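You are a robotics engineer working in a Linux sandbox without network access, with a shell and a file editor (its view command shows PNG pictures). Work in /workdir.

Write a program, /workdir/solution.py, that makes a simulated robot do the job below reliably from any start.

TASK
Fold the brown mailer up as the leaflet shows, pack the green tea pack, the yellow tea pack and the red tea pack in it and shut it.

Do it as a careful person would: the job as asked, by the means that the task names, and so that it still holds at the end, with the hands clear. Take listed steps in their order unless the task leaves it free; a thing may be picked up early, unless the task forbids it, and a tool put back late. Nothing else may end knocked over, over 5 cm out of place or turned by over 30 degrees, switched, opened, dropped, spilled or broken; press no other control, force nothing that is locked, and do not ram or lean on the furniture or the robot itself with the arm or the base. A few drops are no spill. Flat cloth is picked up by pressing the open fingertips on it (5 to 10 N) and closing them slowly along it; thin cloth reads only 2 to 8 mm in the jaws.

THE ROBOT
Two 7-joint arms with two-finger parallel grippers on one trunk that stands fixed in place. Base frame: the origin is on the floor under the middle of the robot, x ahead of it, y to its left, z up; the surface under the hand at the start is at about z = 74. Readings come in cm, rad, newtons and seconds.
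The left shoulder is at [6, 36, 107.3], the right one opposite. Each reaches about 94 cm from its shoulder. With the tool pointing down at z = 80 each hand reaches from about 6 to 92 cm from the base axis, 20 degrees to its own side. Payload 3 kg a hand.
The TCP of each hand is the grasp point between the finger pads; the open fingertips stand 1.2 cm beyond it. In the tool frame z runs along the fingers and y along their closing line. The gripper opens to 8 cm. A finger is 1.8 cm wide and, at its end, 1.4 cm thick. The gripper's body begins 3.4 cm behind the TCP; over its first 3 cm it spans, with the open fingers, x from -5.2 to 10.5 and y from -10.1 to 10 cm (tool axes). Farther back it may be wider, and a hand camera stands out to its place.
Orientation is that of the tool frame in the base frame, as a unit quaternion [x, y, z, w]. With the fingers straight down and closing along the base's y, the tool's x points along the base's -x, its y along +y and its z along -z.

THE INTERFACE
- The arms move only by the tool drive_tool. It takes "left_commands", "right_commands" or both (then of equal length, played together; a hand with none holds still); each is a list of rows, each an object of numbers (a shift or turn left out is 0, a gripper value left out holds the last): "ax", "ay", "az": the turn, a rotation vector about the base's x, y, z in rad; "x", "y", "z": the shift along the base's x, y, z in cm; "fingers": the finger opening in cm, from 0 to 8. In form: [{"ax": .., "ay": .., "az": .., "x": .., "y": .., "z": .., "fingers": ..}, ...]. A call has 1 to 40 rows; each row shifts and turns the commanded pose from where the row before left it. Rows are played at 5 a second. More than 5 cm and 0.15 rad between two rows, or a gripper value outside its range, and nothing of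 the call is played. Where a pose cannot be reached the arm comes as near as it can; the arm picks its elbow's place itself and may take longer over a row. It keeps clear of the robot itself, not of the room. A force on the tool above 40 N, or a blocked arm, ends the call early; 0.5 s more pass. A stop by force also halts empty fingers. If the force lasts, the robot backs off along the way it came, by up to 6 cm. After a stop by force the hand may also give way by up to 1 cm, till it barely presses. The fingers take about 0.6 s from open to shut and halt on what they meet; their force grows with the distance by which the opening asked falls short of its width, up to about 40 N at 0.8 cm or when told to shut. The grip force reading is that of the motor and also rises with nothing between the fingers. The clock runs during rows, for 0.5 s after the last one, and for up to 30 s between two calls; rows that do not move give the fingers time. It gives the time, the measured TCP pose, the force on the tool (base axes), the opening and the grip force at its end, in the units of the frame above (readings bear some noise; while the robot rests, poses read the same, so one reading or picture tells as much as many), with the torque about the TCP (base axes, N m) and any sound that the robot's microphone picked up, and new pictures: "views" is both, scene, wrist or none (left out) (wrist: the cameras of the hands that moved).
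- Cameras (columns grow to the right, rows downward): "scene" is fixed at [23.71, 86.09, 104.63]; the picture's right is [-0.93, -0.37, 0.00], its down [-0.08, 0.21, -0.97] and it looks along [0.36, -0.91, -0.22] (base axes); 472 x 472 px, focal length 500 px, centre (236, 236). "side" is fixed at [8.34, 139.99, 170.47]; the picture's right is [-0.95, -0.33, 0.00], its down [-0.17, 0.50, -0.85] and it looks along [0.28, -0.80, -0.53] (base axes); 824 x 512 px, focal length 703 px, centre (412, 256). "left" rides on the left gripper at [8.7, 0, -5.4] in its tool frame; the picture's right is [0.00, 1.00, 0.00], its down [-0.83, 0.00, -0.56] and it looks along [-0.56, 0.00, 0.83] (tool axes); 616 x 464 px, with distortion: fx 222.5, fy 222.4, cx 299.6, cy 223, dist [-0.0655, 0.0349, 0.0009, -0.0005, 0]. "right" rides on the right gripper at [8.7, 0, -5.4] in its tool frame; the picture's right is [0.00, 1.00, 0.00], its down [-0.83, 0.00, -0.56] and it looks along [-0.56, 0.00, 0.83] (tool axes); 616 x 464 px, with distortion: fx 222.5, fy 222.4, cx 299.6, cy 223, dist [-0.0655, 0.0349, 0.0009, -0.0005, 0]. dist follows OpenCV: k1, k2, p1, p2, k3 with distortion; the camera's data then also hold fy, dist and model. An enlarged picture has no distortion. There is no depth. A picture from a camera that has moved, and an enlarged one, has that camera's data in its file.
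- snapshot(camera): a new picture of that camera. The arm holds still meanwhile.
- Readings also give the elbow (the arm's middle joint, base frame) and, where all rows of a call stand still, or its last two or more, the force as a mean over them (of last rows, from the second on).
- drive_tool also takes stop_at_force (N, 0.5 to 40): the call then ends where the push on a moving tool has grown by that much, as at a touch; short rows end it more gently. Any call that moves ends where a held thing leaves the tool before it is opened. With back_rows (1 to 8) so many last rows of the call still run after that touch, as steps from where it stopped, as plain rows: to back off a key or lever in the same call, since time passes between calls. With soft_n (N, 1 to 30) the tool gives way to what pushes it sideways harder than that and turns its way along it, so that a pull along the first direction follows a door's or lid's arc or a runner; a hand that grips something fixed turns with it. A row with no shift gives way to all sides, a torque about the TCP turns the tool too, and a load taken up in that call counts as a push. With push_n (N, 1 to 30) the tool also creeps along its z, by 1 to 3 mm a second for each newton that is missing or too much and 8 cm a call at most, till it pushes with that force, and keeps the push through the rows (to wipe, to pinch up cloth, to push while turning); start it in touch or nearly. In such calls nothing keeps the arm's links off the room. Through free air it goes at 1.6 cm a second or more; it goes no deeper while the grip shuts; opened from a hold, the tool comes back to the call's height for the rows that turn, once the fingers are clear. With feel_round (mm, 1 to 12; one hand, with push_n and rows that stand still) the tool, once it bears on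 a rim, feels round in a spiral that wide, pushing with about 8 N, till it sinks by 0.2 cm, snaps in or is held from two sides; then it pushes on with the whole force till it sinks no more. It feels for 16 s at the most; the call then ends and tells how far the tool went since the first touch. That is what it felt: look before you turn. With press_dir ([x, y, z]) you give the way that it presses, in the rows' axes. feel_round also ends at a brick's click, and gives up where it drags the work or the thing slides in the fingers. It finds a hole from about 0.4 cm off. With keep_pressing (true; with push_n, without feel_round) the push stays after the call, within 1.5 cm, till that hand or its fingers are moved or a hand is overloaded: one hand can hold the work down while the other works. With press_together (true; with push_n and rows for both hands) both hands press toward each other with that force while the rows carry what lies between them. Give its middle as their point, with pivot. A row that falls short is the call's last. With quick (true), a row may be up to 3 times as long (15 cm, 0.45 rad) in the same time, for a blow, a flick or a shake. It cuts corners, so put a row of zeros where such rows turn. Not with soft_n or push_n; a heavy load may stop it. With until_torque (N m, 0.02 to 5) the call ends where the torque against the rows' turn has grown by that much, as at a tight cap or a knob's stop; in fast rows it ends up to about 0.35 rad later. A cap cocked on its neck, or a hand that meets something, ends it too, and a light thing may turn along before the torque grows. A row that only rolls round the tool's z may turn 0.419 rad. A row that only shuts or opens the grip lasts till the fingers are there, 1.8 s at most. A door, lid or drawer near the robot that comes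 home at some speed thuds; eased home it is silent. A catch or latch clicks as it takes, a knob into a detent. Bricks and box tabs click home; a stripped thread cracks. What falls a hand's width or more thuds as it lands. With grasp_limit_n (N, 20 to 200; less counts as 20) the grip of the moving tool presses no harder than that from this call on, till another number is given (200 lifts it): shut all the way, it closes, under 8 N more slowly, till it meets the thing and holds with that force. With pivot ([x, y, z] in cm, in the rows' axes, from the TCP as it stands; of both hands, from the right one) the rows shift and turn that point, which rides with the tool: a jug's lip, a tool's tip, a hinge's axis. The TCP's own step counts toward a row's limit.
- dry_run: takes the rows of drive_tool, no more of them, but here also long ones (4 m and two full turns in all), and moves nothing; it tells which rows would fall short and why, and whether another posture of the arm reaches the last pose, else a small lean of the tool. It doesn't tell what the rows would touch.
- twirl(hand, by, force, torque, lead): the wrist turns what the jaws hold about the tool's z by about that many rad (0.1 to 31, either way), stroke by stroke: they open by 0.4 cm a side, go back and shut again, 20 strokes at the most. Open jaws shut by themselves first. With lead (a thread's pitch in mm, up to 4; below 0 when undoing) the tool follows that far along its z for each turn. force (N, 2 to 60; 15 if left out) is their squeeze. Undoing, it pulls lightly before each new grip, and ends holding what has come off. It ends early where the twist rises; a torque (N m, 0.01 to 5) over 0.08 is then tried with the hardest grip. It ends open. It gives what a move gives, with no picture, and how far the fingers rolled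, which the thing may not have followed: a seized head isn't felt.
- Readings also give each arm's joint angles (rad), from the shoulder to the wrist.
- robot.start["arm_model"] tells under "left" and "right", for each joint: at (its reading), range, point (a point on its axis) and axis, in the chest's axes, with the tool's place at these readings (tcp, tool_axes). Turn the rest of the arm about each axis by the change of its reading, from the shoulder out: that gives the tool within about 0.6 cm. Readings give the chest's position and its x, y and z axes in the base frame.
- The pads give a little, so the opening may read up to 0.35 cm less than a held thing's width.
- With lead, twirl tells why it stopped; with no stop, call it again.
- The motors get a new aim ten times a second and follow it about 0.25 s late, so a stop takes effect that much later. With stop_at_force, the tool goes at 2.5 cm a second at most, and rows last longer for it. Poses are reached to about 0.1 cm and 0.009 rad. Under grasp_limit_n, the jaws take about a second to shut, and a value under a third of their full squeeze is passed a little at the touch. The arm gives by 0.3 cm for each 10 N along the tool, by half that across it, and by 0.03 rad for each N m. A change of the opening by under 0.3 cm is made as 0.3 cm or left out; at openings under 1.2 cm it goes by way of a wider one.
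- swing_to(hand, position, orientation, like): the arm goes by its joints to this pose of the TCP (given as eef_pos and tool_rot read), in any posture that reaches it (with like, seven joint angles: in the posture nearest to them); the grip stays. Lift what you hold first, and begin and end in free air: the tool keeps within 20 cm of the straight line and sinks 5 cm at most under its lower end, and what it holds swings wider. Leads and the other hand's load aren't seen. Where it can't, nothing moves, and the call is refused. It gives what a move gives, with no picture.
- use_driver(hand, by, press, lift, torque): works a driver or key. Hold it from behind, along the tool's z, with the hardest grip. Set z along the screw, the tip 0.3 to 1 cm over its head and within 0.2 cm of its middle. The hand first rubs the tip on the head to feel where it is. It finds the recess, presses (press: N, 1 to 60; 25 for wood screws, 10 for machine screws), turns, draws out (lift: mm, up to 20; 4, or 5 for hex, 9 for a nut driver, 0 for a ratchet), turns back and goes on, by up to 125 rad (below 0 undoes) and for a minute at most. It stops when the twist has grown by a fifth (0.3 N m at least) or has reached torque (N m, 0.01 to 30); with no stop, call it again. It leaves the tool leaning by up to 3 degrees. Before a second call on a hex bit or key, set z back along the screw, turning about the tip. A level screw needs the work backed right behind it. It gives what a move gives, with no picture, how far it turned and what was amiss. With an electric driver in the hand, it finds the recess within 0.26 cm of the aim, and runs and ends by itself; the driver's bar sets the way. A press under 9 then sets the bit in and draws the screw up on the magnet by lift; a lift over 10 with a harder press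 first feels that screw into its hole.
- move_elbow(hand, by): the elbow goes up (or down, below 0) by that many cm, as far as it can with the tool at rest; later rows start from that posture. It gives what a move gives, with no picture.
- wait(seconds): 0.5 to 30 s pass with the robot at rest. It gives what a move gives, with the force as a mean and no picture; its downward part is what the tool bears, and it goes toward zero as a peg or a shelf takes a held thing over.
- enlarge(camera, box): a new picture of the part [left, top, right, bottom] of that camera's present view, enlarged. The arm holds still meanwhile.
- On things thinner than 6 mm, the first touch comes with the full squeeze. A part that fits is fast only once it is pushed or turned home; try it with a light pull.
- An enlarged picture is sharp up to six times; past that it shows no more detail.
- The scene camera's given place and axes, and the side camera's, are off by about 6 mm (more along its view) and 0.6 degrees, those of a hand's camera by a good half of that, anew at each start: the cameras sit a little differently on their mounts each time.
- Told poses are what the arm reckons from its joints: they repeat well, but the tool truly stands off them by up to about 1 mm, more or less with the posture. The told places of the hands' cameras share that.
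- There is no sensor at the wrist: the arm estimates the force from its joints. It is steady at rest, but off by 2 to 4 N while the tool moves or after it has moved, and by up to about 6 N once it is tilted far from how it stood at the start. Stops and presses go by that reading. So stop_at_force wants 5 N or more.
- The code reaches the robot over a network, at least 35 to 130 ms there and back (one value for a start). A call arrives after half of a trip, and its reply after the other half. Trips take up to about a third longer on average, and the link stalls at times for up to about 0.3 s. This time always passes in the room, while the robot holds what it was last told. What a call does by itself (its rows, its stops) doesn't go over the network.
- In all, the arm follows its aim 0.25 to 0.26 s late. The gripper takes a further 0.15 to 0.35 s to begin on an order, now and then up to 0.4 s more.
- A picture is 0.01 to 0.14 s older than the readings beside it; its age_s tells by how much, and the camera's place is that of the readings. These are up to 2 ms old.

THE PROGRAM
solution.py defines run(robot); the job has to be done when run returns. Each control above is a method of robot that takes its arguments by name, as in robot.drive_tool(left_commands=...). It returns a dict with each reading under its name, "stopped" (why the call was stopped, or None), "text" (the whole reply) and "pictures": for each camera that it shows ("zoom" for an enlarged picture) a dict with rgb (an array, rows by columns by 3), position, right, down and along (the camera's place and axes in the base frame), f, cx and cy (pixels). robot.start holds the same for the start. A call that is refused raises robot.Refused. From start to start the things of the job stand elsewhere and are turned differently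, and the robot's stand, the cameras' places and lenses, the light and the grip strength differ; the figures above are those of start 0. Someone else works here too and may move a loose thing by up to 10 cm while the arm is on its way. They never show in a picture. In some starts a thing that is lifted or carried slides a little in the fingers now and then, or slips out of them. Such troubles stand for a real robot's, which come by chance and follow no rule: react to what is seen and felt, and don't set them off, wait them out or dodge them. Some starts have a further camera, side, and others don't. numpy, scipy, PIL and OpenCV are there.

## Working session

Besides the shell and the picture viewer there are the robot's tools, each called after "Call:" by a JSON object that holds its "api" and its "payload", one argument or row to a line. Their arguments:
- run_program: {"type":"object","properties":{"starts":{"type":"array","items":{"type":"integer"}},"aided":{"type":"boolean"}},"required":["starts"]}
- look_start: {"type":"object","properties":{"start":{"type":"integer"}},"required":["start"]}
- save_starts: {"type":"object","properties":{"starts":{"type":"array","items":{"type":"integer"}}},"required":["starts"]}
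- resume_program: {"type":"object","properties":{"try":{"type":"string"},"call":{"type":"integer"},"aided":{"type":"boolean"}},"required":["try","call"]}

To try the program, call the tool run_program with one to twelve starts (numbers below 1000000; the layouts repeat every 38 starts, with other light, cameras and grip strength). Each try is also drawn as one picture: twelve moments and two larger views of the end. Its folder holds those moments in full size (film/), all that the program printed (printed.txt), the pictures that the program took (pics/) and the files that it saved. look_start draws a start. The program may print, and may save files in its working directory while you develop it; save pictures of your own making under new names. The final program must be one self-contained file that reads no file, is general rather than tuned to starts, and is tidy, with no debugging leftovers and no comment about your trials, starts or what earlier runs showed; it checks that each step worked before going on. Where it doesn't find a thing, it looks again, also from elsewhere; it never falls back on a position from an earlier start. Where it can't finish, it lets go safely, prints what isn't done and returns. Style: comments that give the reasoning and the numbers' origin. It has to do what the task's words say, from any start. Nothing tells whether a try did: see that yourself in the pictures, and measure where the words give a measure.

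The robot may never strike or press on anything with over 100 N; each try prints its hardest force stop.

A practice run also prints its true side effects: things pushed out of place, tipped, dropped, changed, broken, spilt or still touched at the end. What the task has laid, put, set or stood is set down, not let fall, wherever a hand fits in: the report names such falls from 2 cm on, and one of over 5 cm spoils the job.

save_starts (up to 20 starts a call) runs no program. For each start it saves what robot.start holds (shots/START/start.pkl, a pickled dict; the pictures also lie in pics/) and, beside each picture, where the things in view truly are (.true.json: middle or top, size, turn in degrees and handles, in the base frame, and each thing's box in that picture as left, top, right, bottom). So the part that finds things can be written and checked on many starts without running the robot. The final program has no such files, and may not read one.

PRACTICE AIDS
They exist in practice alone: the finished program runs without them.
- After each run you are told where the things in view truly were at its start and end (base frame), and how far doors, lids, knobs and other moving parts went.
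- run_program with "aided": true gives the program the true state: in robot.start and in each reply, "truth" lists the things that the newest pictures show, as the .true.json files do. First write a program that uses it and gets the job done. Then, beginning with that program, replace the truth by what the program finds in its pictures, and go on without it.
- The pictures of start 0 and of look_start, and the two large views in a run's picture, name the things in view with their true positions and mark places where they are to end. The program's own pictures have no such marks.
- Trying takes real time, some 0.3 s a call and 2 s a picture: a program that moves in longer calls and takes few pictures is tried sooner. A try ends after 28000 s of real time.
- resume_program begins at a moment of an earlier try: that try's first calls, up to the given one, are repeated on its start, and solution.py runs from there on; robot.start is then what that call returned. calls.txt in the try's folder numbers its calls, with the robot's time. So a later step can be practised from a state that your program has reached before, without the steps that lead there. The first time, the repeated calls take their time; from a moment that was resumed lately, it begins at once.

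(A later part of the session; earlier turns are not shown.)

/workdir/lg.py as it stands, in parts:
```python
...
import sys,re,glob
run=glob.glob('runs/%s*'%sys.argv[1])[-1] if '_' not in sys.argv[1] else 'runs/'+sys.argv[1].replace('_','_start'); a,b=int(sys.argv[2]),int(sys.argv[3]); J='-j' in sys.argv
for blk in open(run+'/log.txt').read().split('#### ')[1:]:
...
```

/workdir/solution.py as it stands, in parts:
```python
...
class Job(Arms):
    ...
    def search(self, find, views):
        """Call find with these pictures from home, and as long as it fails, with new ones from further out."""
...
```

Call:
{"api": "run_program", "payload": {
  "starts": [4,7,12],
  "aided": true
}}

```text
start 4: the program ran to its end; ended at 863 s after 432 calls; force stops 1, the hardest at 40 N; side effects: none; picture: runs/083_start4/film.png
truly, at the start (base frame, cm): brown mailer middle [59.9, 8.0, 74.1], turned 1.0 degrees; green tea pack middle [45.6, 41.2, 75.5], turned -51.0 degrees; brown mailer inside top [59.9, 8.4, 74.3], turned 1.0 degrees; yellow tea pack middle [48.0, -24.5, 75.5], turned 66.0 degrees; red tea pack middle [41.0, -8.4, 75.5], turned -149.0 degrees; brown mailer tuck flap middle [59.5, 33.7, 74.1], turned to -0.0 degrees (shut 90.0, open 0.0); brown mailer front wall middle [60.0, -0.8, 74.1], turned to 0.0 degrees (shut 90.0, open 0.0); brown mailer left front ear middle [47.9, -0.9, 74.1], turned to -0.0 degrees (shut 90.0, open 0.0); brown mailer lid middle [59.6, 25.4, 74.1], turned to -0.0 degrees (shut 90.0, open 0.0); brown mailer left lid wing middle [48.8, 25.4, 74.1], turned to 0.0 degrees (shut 90.0, open 0.0); brown mailer right lid wing middle [70.5, 25.7, 74.1], turned to 0.0 degrees (shut 90.0, open 0.0); brown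 mailer right front ear middle [72.1, -0.5, 74.1], turned to -0.0 degrees (shut 90.0, open 0.0); brown mailer left outer wall middle [47.1, 7.8, 74.1], turned to -0.0 degrees (shut 90.0, open 0.0); brown mailer back wall middle [59.8, 16.8, 74.1], turned to -0.0 degrees (shut 90.0, open 0.0); brown mailer left wall top middle [43.9, 7.7, 74.1], turned to 0.0 degrees (shut 90.0, open 0.0); brown mailer left back ear middle [47.7, 16.4, 74.1], turned to 0.0 degrees (shut 90.0, open 0.0)
truly, at the end (base frame, cm): brown mailer middle [54.3, -0.6, 74.1], turned -106.0 degrees; green tea pack middle [55.6, 5.3, 75.8], turned -105.0 degrees; brown mailer inside top [54.6, -0.7, 74.3], turned -106.0 degrees; yellow tea pack middle [54.7, 1.1, 75.8], turned 74.0 degrees; red tea pack middle [53.1, -4.6, 75.8], turned -105.0 degrees; brown mailer right wall top middle [51.7, -9.8, 80.0], turned to 89.7 degrees (shut 90.0, open 0.0); brown mailer left wall top middle [56.8, 8.6, 80.0], turned to 87.8 degrees (shut 90.0, open 0.0); brown mailer right outer wall middle [51.6, -10.1, 77.1], turned to 89.5 degrees (shut 90.0, open 0.0); brown mailer right back ear middle [54.8, -10.6, 76.9], turned to 89.5 degrees (shut 90.0, open 0.0); brown mailer right lid wing middle [51.9, -8.9, 77.6], turned to 92.3 degrees (shut 90.0, open 0.0); brown mailer right inner wall middle [51.8, -9.4, 77.1], turned to 89.6 degrees (shut 90.0, open 0.0); brown mailer left front ear middle [53.6, 9.5, 77.0], turned to 89.5 degrees (shut 90.0, open 0.0); brown mailer right front ear middle [48.5, -8.9, 77.0], turned to 89.5 degrees (shut 90.0, open 0.0); brown mailer left outer wall middle [56.9, 8.9, 77.1], turned to 89.5 degrees (shut 90.0, open 0.0); brown mailer left lid wing middle [56.6, 7.7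, 77.6], turned to 91.8 degrees (shut 90.0, open 0.0); brown mailer left inner wall middle [56.7, 8.2, 77.1], turned to 91.5 degrees (shut 90.0, open 0.0)
truly, parts that move: brown mailer tuck flap turns from 90 (shut) to 0 (open) degrees: -0 at the start, -0.8 to 113.8 on the way, 89 at the end; brown mailer front wall turns from 90 (shut) to 0 (open) degrees: 0 at the start, 0 to 91.8 on the way, 89.1 at the end; brown mailer left front ear turns from 90 (shut) to 0 (open) degrees: -0 at the start, -1.8 to 156.3 on the way, 89.5 at the end; brown mailer lid turns from 90 (shut) to 0 (open) degrees: -0 at the start, -1.6 to 90.6 on the way, 90.6 at the end; brown mailer left lid wing turns from 90 (shut) to 0 (open) degrees: 0 at the start, 0 to 156.9 on the way, 91.8 at the end; brown mailer right lid wing turns from 90 (shut) to 0 (open) degrees: 0 at the start, 0 to 158.5 on the way, 92.3 at the end; brown mailer right front ear turns from 90 (shut) to 0 (open) degrees: -0 at the start, -0 to 156 on the way, 89.5 at the end; brown mailer left outer wall turns from 90 (shut) to 0 (open) degrees: -0 at the start, -0 to 89.9 on the way, 89.5 at the end
done 432

start 7: the program ran to its end; ended at 860 s after 432 calls; force stops 0; side effects: none; picture: runs/083_start7/film.png
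truly, at the start (base frame, cm): brown mailer middle [56.6, 20.5, 74.1], turned -152.0 degrees; green tea pack middle [63.1, 47.7, 75.5], turned 19.0 degrees; brown mailer inside top [56.8, 20.2, 74.3], turned -152.0 degrees; yellow tea pack middle [50.9, -13.9, 75.5], turned -92.0 degrees; red tea pack middle [69.1, -12.7, 75.5], turned 8.0 degrees; brown mailer front wall middle [52.5, 28.3, 74.1], turned to 0.0 degrees (shut 90.0, open 0.0); brown mailer tuck flap middle [68.9, -2.1, 74.1], turned to -0.0 degrees (shut 90.0, open 0.0); brown mailer left front ear middle [63.2, 33.9, 74.1], turned to -0.0 degrees (shut 90.0, open 0.0); brown mailer right front ear middle [41.9, 22.4, 74.1], turned to -0.0 degrees (shut 90.0, open 0.0); brown mailer right lid wing middle [55.5, -0.1, 74.1], turned to 0.0 degrees (shut 90.0, open 0.0); leaflet middle [90.7, 1.8, 87.3], turned -97.0 degrees; brown mailer lid middle [65.0, 5.2, 74.1], turned to -0.0 degrees (shut 90.0, open 0.0); brown mailer left outer wall middle [67.9, 26.6, 74.1], turned to -0.0 degrees (shut 90.0, open 0.0); brown mailer left wall top middle [70.7, 28.2, 74.1], turned to 0.0 degrees (shut 90.0, open 0.0); brown mailer right outer wall middle [45.4, 14.5, 74.1], turned to -0.0 degrees (shut 90.0, open 0.0); brown mailer left inner wall middle [73.5, 29.7, 74.1], turned to 0.0 degrees (shut 90.0, open 0.0)
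truly, at the end (base frame, cm): brown mailer middle [52.3, -0.5, 74.1], turned -105.0 degrees; green tea pack middle [53.6, 5.2, 75.8], turned 75.0 degrees; brown mailer inside top [52.7, -0.6, 74.3], turned -105.0 degrees; yellow tea pack middle [52.7, 1.3, 75.8], turned -105.0 degrees; red tea pack middle [51.1, -4.6, 75.8], turned -105.0 degrees; brown mailer right wall top middle [49.8, -9.7, 80.0], turned to 89.8 degrees (shut 90.0, open 0.0); brown mailer left wall top middle [54.7, 8.7, 80.0], turned to 89.1 degrees (shut 90.0, open 0.0); brown mailer right outer wall middle [49.7, -10.1, 77.1], turned to 89.5 degrees (shut 90.0, open 0.0); brown mailer right back ear middle [52.9, -10.6, 76.9], turned to 89.5 degrees (shut 90.0, open 0.0); brown mailer right lid wing middle [50.0, -8.8, 77.7], turned to 92.5 degrees (shut 90.0, open 0.0); brown mailer right inner wall middle [49.9, -9.4, 77.1], turned to 89.5 degrees (shut 90.0, open 0.0); brown mailer left front ear middle [51.5, 9.5, 77.0], turned to 89.5 degrees (shut 90.0, open 0.0); brown mailer right front ear middle [46.6, -8.9, 77.0], turned to 89.5 degrees (shut 90.0, open 0.0); brown mailer left outer wall middle [54.8, 9.0, 77.1], turned to 89.5 degrees (shut 90.0, open 0.0); brown mailer left lid wing middle [54.5, 7.7, 77.7], turned to 93.4 degrees (shut 90.0, open 0.0); brown mailer left inner wall middle [54.6, 8.3, 77.1], turned to 90.1 degrees (shut 90.0, open 0.0)
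truly, parts that move: brown mailer front wall turns from 90 (shut) to 0 (open) degrees: 0 at the start, 0 to 92 on the way, 89.2 at the end; brown mailer tuck flap turns from 90 (shut) to 0 (open) degrees: -0 at the start, -0.2 to 110.3 on the way, 89.5 at the end; brown mailer left front ear turns from 90 (shut) to 0 (open) degrees: -0 at the start, -3.6 to 158.1 on the way, 89.5 at the end; brown mailer right front ear turns from 90 (shut) to 0 (open) degrees: -0 at the start, -0 to 155.8 on the way, 89.5 at the end; brown mailer right lid wing turns from 90 (shut) to 0 (open) degrees: 0 at the start, 0 to 158 on the way, 92.5 at the end; brown mailer lid turns from 90 (shut) to 0 (open) degrees: -0 at the start, -1.3 to 90.1 on the way, 90.1 at the end; brown mailer left outer wall turns from 90 (shut) to 0 (open) degrees: -0 at the start, -0 to 90.1 on the way, 89.5 at the end; brown mailer left wall top turns from 90 (shut) to 0 (open) degrees: 0 at the start, -0.1 to 92.7 on the way, 89.1 at the end
done 432

start 12: the program crashed; ended at 21 s after 17 calls; force stops 0; side effects: none; picture: runs/083_start12/film.png
truly, at the start (base frame, cm): brown mailer middle [61.3, 7.0, 74.1], turned -63.0 degrees; green tea pack middle [80.7, 35.6, 75.5], turned 84.0 degrees; brown mailer inside top [61.7, 7.1, 74.3], turned -63.0 degrees; yellow tea pack middle [56.1, -28.1, 75.5], turned 88.0 degrees; red tea pack middle [57.0, -21.4, 75.5], turned 88.0 degrees; brown mailer right front ear middle [59.2, -7.8, 74.1], turned to -0.0 degrees (shut 90.0, open 0.0); brown mailer left front ear middle [48.0, 13.7, 74.1], turned to -0.0 degrees (shut 90.0, open 0.0); brown mailer right inner wall middle [70.2, -10.0, 74.1], turned to 0.0 degrees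 (shut 90.0, open 0.0); brown mailer left wall top middle [53.9, 21.1, 74.1], turned to 0.0 degrees (shut 90.0, open 0.0); brown mailer left outer wall middle [55.4, 18.3, 74.1], turned to -0.0 degrees (shut 90.0, open 0.0); brown mailer left inner wall middle [52.5, 24.0, 74.1], turned to 0.0 degrees (shut 90.0, open 0.0); brown mailer right wall top middle [68.7, -7.2, 74.1], turned to 0.0 degrees (shut 90.0, open 0.0); brown mailer right outer wall middle [67.2, -4.4, 74.1], turned to -0.0 degrees (shut 90.0, open 0.0); brown mailer left back ear middle [63.4, 21.7, 74.1], turned to 0.0 degrees (shut 90.0, open 0.0); brown mailer front wall middle [53.5, 2.9, 74.1], turned to 0.0 degrees (shut 90.0, open 0.0); brown mailer back wall middle [69.1, 11.0, 74.1], turned to -0.0 degrees (shut 90.0, open 0.0)
truly, at the end (base frame, cm): brown mailer middle [61.3, 7.0, 74.1], turned -63.0 degrees; green tea pack middle [80.7, 35.6, 75.5], turned 84.0 degrees; brown mailer inside top [61.7, 7.1, 74.3], turned -63.0 degrees; yellow tea pack middle [56.1, -28.1, 75.5], turned 88.0 degrees; red tea pack middle [57.0, -21.4, 75.5], turned 88.0 degrees; brown mailer left inner wall middle [52.5, 24.0, 74.1], turned to 0.0 degrees (shut 90.0, open 0.0); brown mailer left wall top middle [53.9, 21.1, 74.1], turned to 0.0 degrees (shut 90.0, open 0.0); brown mailer left outer wall middle [55.4, 18.3, 74.1], turned to -0.0 degrees (shut 90.0, open 0.0); brown mailer left back ear middle [63.4, 21.7, 74.1], turned to 0.0 degrees (shut 90.0, open 0.0); brown mailer left front ear middle [48.0, 13.7, 74.1], turned to -0.0 degrees (shut 90.0, open 0.0); brown mailer left lid wing middle [71.9, 24.7, 74.1], turned to 0.0 degrees (shut 90.0, open 0.0); brown mailer right front ear middle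 [59.2, -7.8, 74.1], turned to -0.0 degrees (shut 90.0, open 0.0); brown mailer back wall middle [69.1, 11.0, 74.1], turned to -0.0 degrees (shut 90.0, open 0.0); brown mailer front wall middle [53.5, 2.9, 74.1], turned to 0.0 degrees (shut 90.0, open 0.0); brown mailer right inner wall middle [70.2, -10.0, 74.1], turned to 0.0 degrees (shut 90.0, open 0.0)
truly, parts that move: brown mailer right front ear turns from 90 (shut) to 0 (open) degrees: -0 at the start, -0 to -0 on the way, -0 at the end; brown mailer left front ear turns from 90 (shut) to 0 (open) degrees: -0 at the start, -0 to -0 on the way, -0 at the end; brown mailer right inner wall turns from 90 (shut) to 0 (open) degrees: 0 at the start, 0 to 0 on the way, 0 at the end; brown mailer left wall top turns from 90 (shut) to 0 (open) degrees: 0 at the start, 0 to 0 on the way, 0 at the end; brown mailer left outer wall turns from 90 (shut) to 0 (open) degrees: -0 at the start, -0 to -0 on the way, -0 at the end; brown mailer left inner wall turns from 90 (shut) to 0 (open) degrees: 0 at the start, 0 to 0 on the way, 0 at the end; brown mailer right wall top turns from 90 (shut) to 0 (open) degrees: 0 at the start, 0 to 0 on the way, 0 at the end; brown mailer right outer wall turns from 90 (shut) to 0 (open) degrees: -0 at the start, -0 to -0 on the way, -0 at the end
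Traceback (most recent call last):
  File "solution.py", line 1498, in run
    try: persist(job,step)
         ~~~~~~~^^^^^^^^^^
  File "solution.py", line 1407, in persist
    if not step(job):
           ~~~~^^^^^
  File "solution.py", line 1188, in fold_next
    if all(job.angles[wall] < 10 for wall in walls) and lay_out(job):
                                                        ~~~~~~~^^^^^
  File "solution.py", line 1030, in lay_out
    job.search(partial(job.find_pack, colour), job.views)
    ~~~~~~~~~~^^^^^^^^^^^^^^^^^^^^^^^^^^^^^^^^^^^^^^^^^^^
  File "solution.py", line 659, in search
    self.fly({h: (p + (forward, outward * np.sign(p[1]), 0), R) for h in HANDS for p, R, _ in [home(h)]})
    ~~~~~~~~^^^^^^^^^^^^^^^^^^^^^^^^^^^^^^^^^^^^^^^^^^^^^^^^^^^^^^^^^^^^^^^^^^^^^^^^^^^^^^^^^^^^^^^^^^^^^
  File "solution.py", line 360, in fly
    self.go({h: self.flight(h, w) for h, w in ways.items()}, step=4.8, swing=0.148, rest=2)
                ~~~~~~~~~~~^^^^^^
  File "solution.py", line 347, in flight
    p, R, opening = waypoint
    ^^^^^^^^^^^^^
ValueError: not enough values to unpack (expected 3, got 2)
```

```bash
cd /workdir && sed -i 's/(p + (forward, outward \* np.sign(p\[1\]), 0), R) for h/(p + (forward, outward * np.sign(p[1]), 0), R, 8) for h/' p4.py && python nv.py 083_4 | cut -c1-150; python nv.py 083_7 180| cut -c1-150 | grep -v put_in
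```

```text
## 083_start4
0 == stage 0 None q.94 [-0.14 -0.02] 0.1 
11 == stage 1 (35,84,-50,74) q.88 [-0.13 -0.] 0.2 
16 set_aside yellow q.89 [-0.14 0.01] 0.2 
32 set_aside red q.88 [-0.13 -0.] 0.2 
49 fold_ear [(1,-1),(1,1) 71 drift l [0.2 0.15 -0.02] q.90 [-0.08 -0.09] 0.1 LBE=89
74 slide_blank [(-1,1)] q.97 [0.08 -0.09] -0.1 LBE=89
91 fold_ear [(1,-1),(1,1) q.96 [0.1 -0.12] -0.2 LBE=89 RFE=90
116 fold_ear [(1,1)] q.95 [0.11 -0.09] 0.3 LBE=89 RBE=90 RFE=90
141 raise_walls
174 roll_side 1 188 lay0.00
188 lock_side 1 !193 heard: click,click !193 stopped in row 12 (right hand):  40 N (the readings are from
195 change_hands
206 turn_ear_in
216 roll_side -1 230 lay0.00
230 lock_side -1 !234 heard: click,click
238 == stage 2 (35,84,-50,74) q.87 [-0. -0.12] 0.3 lid=-1 LFE=90 LIW=91 LOW=90 LWT=88 RBE=90 RFE=90 RIW=89 ROW=90 RWT=90
247 put_in green q.87 [-0.02 -0.14] 0.4 lid=-1 LFE=90 LIW=91 LOW=90 LWT=88 RBE=90 RFE=90 RIW=89 ROW=90 RWT=90
270 put_in yellow q.89 [0.02 -0.17] 0.6 lid=-1 LFE=90 LIW=91 LOW=90 LWT=88 RBE=90 RFE=90 RIW=89 ROW=90 RWT=90
300 put_in red q.87 [0.05 -0.12] 0.6 lid=-1 LFE=90 LIW=91 LOW=90 LWT=88 RBE=90 RFE=90 RIW=89 ROW=90 RWT=90
321 == stage 3 (35,84,-50,74) q.88 [0.06 -0.09] 0.4 lid=-1 LFE=90 LIW=91 LOW=90 LWT=88 RBE=90 RFE=90 RIW=89 ROW=90 RWT=90
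325 fold_wing 1 c.95 c.95 q.93 [-0.02 -0.19] 0.4 lid=1 LFE=90 LIW=91 LOW=90 LWT=88 RBE=90 RFE=90 RIW=89 RLW=92 ROW=90 RWT=90 (wing,1) 96
351 fold_wing -1 q.92 [-0.05 -0.11] 0.6 lid=-0 LFE=90 LLW=92 LOW=90 LWT=88 RBE=90 RFE=90 RIW=89 RLW=92 ROW=90 RWT=90 (wing,1) 96 (wing,-1) 100 tuck 3
377 start_tuck 394 drift l [-0.07 0.21 0.13] q.87 [-0.08 -0.16] 0.4 lid=1 LFE=90 LLW=92 LWT=88 RBE=90 RFE=90 RIW=90 RLW=92 ROW=90 RWT=90 TF=17 (wing,1
397 crease_tuck c.92 q.91 [-0.02 -0.19] 0.5 lid=2 LFE=90 LLW=92 LWT=88 L=2 RBE=90 RFE=90 RIW=90 RLW=92 ROW=90 RWT=90 TF=54 (wing,1) 96 (wing,-1) 100 t
413 shut_lid 429 drift l [0.16 0.13 0.01] lid 86 q.93 [-0.01 -0.03] 0.0 lid=86 LFE=90 LIW=92 LLW=92 LOW=90 LWT=88 RBE=90 RFE=90 RIW=90 RLW=92 ROW=90 R
## 083_start7
186 lay0.00
186 lock_side 1 !191 heard: click,click 192 drift r [0.01 -0.11 -0.18]
193 change_hands 196 drift r [-0.04 -0.13 -0.2]
204 turn_ear_in
214 roll_side -1 228 lay0.00
228 lock_side -1 !232 heard: click,click
236 == stage 2 (35,80,-50,74) q.87 [0.05 0.01] 0.3 lid=-1 LFE=90 LOW=90 LWT=89 RBE=90 RFE=90 RIW=89 ROW=90 RWT=90
321 == stage 3 (35,80,-50,74) q.86 [-0.04 0.01] 0.1 lid=-1 LFE=90 LOW=90 LWT=89 RBE=90 RFE=90 RIW=89 ROW=90 RWT=90
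325 fold_wing 1 c.95 c.95 347 drift l [-0.04 -0.22 0.06] 348 drift l [0.09 -0.16 0.1] 348 drift r [0.03 -0.21 0.] 351 drift r [-0.04 -0.2 0.01] q.87 [
351 fold_wing -1 352 drift r [-0.02 -0.21 -0.03] c.93 c.93 360 drift l [0. -0.22 0.04] 369 drift l [-0.09 -0.25 0.07] q.88 [-0.06 0.] -0.2 lid=-1 LFE=
377 start_tuck c.95 c.95 q.80 [-0.03 0.06] 0.0 lid=1 LFE=90 LLW=94 LWT=89 L=2 RBE=90 RFE=90 RIW=89 RLW=93 ROW=90 RWT=90 TF=18 (wing,1) 96 (wing,-1) 10
397 crease_tuck c.94 q.90 [0.03 -0.03] -0.1 lid=1 LFE=90 LLW=94 LWT=89 RBE=90 RFE=90 RIW=89 RLW=92 ROW=90 RWT=90 TF=55 (wing,1) 100 (wing,-1) 104 tuck
413 shut_lid lid 92 q.92 [-0.02 0.09] -0.2 lid=104 LFE=90 LIW=90 LLW=93 LOW=90 LWT=89 RBE=90 RFE=90 RIW=90 RLW=92 ROW=90 RWT=90
```

View /workdir/runs/083_start7/film.png

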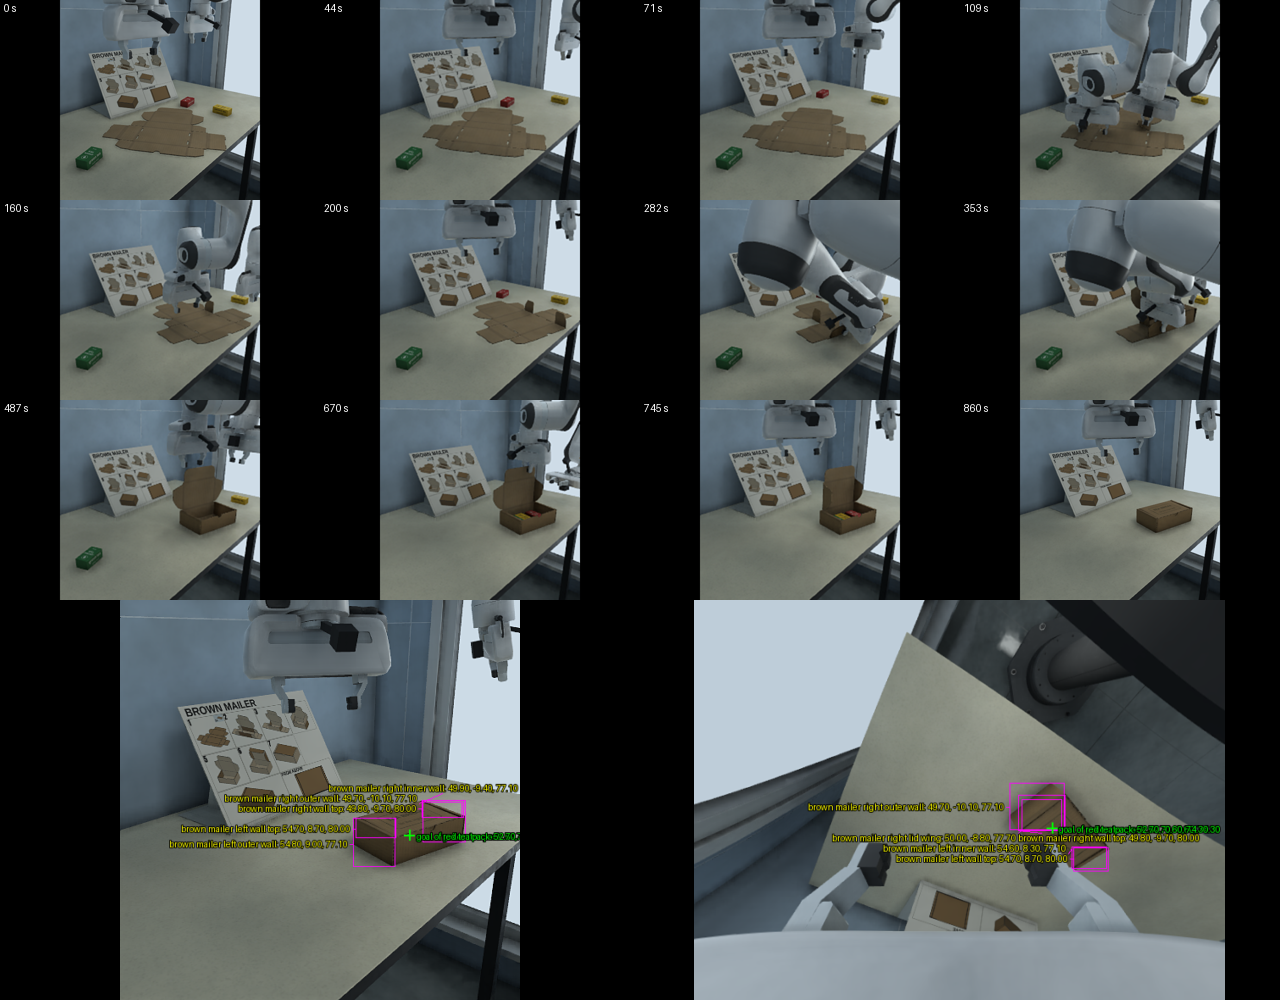

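```bash
cd /workdir && cat > nv.py <<'E'
"""nv.py RUN[_START] [fromcall] [-a|-m]: compact digest of each start of a run"""
import sys,glob,re
S={'set_aside':'as','put_in':'in','fold_ear':'ear','slide_blank':'slide','raise_walls':'walls','roll_side':'roll','lock_side':'lock','change_hands':'ch','turn_ear_in':'ear4','fold_wing':'wing','start_tuck':'t1','crease_tuck':'t2','shut_lid':'shut'}
for d in sorted(glob.glob('runs/%s*'%sys.argv[1].replace('_','_start')) if '_' not in sys.argv[1] else ['runs/'+sys.argv[1].replace('_','_start')]):
    out=['## '+d[5:]]; A=int(sys.argv[2]) if len(sys.argv)>2 and sys.argv[2][0]!='-' else 0; last=None; seen={}
    for l in open(d+'/notes.txt'):
        l=re.sub(r'\s+',' ',l).replace('[ ','[').replace(' ]',']').replace(', ',',').strip(); n,k=l.split()[:2]
        if int(n)<A: continue
        if '-a' in sys.argv: out.append('\n'+l[:170]); continue
        if k=='>>': w=l.split('>> ')[1].split(); out.append('%s:%s%s'%(n,S.get(w[0],w[0].upper()),w[1][:1] if len(w)>1 and w[1][0]!='[' else ''))
        elif k=='==' and ' 1 ' in l: out.append(l.split(' 1 ')[-1])
        elif k=='confirm': out.append('c'+l.split()[2][1:] if float(l.split()[2])<.9 else '')
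        elif k=='locate':
            q=float(re.search(r'q(\S+)',l)[1]); m=re.search(r'off \[(\S+) (\S+)\] (\S+)',l)
            if q<.78: out.append('q%.2f'%q)
            if m and (max(abs(float(m[1])),abs(float(m[2])))>.3 or abs(float(m[3]))>1) and int(n)>9: out.append(m[0])
            for a,v in re.findall(r'\b([A-Z]+)=(\S+)',l):
                v=int(v)
                if abs(seen.get(a,0)-v)>2 and not (88<=v<=93 and a!='L') and not (a=='TF' and (15<=v<=20 or 50<=v<=58)): out.append('%s=%d'%(a,v))
                seen[a]=v
        elif k=='measure': out.append(l.split('measure ')[1].replace("'",'').replace(' ','') if 'lid' in l or 'wall' in l else '')
        elif k=='pack':
            m=re.search(r'off \[(\S+) (\S+)\]',l)
            out.append(l[len(n)+6:][:60] if float(re.search(r'q(\S+)',l)[1])<.7 or ' 3.0' not in l else '')
        elif k=='moved': out.append('' if '-m' not in sys.argv else l[len(n):].replace(' tea pack',''))
        elif k=='~': out.append('' if 'as much as was asked' in l else 'cc' if l.endswith('heard: click,click') else '!%s %s'%(n,re.sub(r'stopped in row \d+ |the force on the tool passed its limit at |\(the readings.*|; the commanded.*| hand','',l[len(n)+3:])[:50]))
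        elif k=='drift' or k=='==' or k=='lay0.00': pass
        else: out.append(l[:200])
    print(' '.join(o for o in out if o).replace(' \n','\n'))
E
python nv.py 083_4; ./mk dev; cp solution.py old/dev_084.py
```

```text
## 083_start4 (35,84,-50,74) 16:asy 32:asr 49:ear 74:slide 91:ear 116:ear 141:walls 174:roll1 188:lock1 cc !193 (right): 40 N  195:ch 206:ear4 216:roll- 230:lock- cc 247:ing 270:iny 300:inr 325:wing1 351:wing- 377:t1 397:t2 413:shut lid86
```

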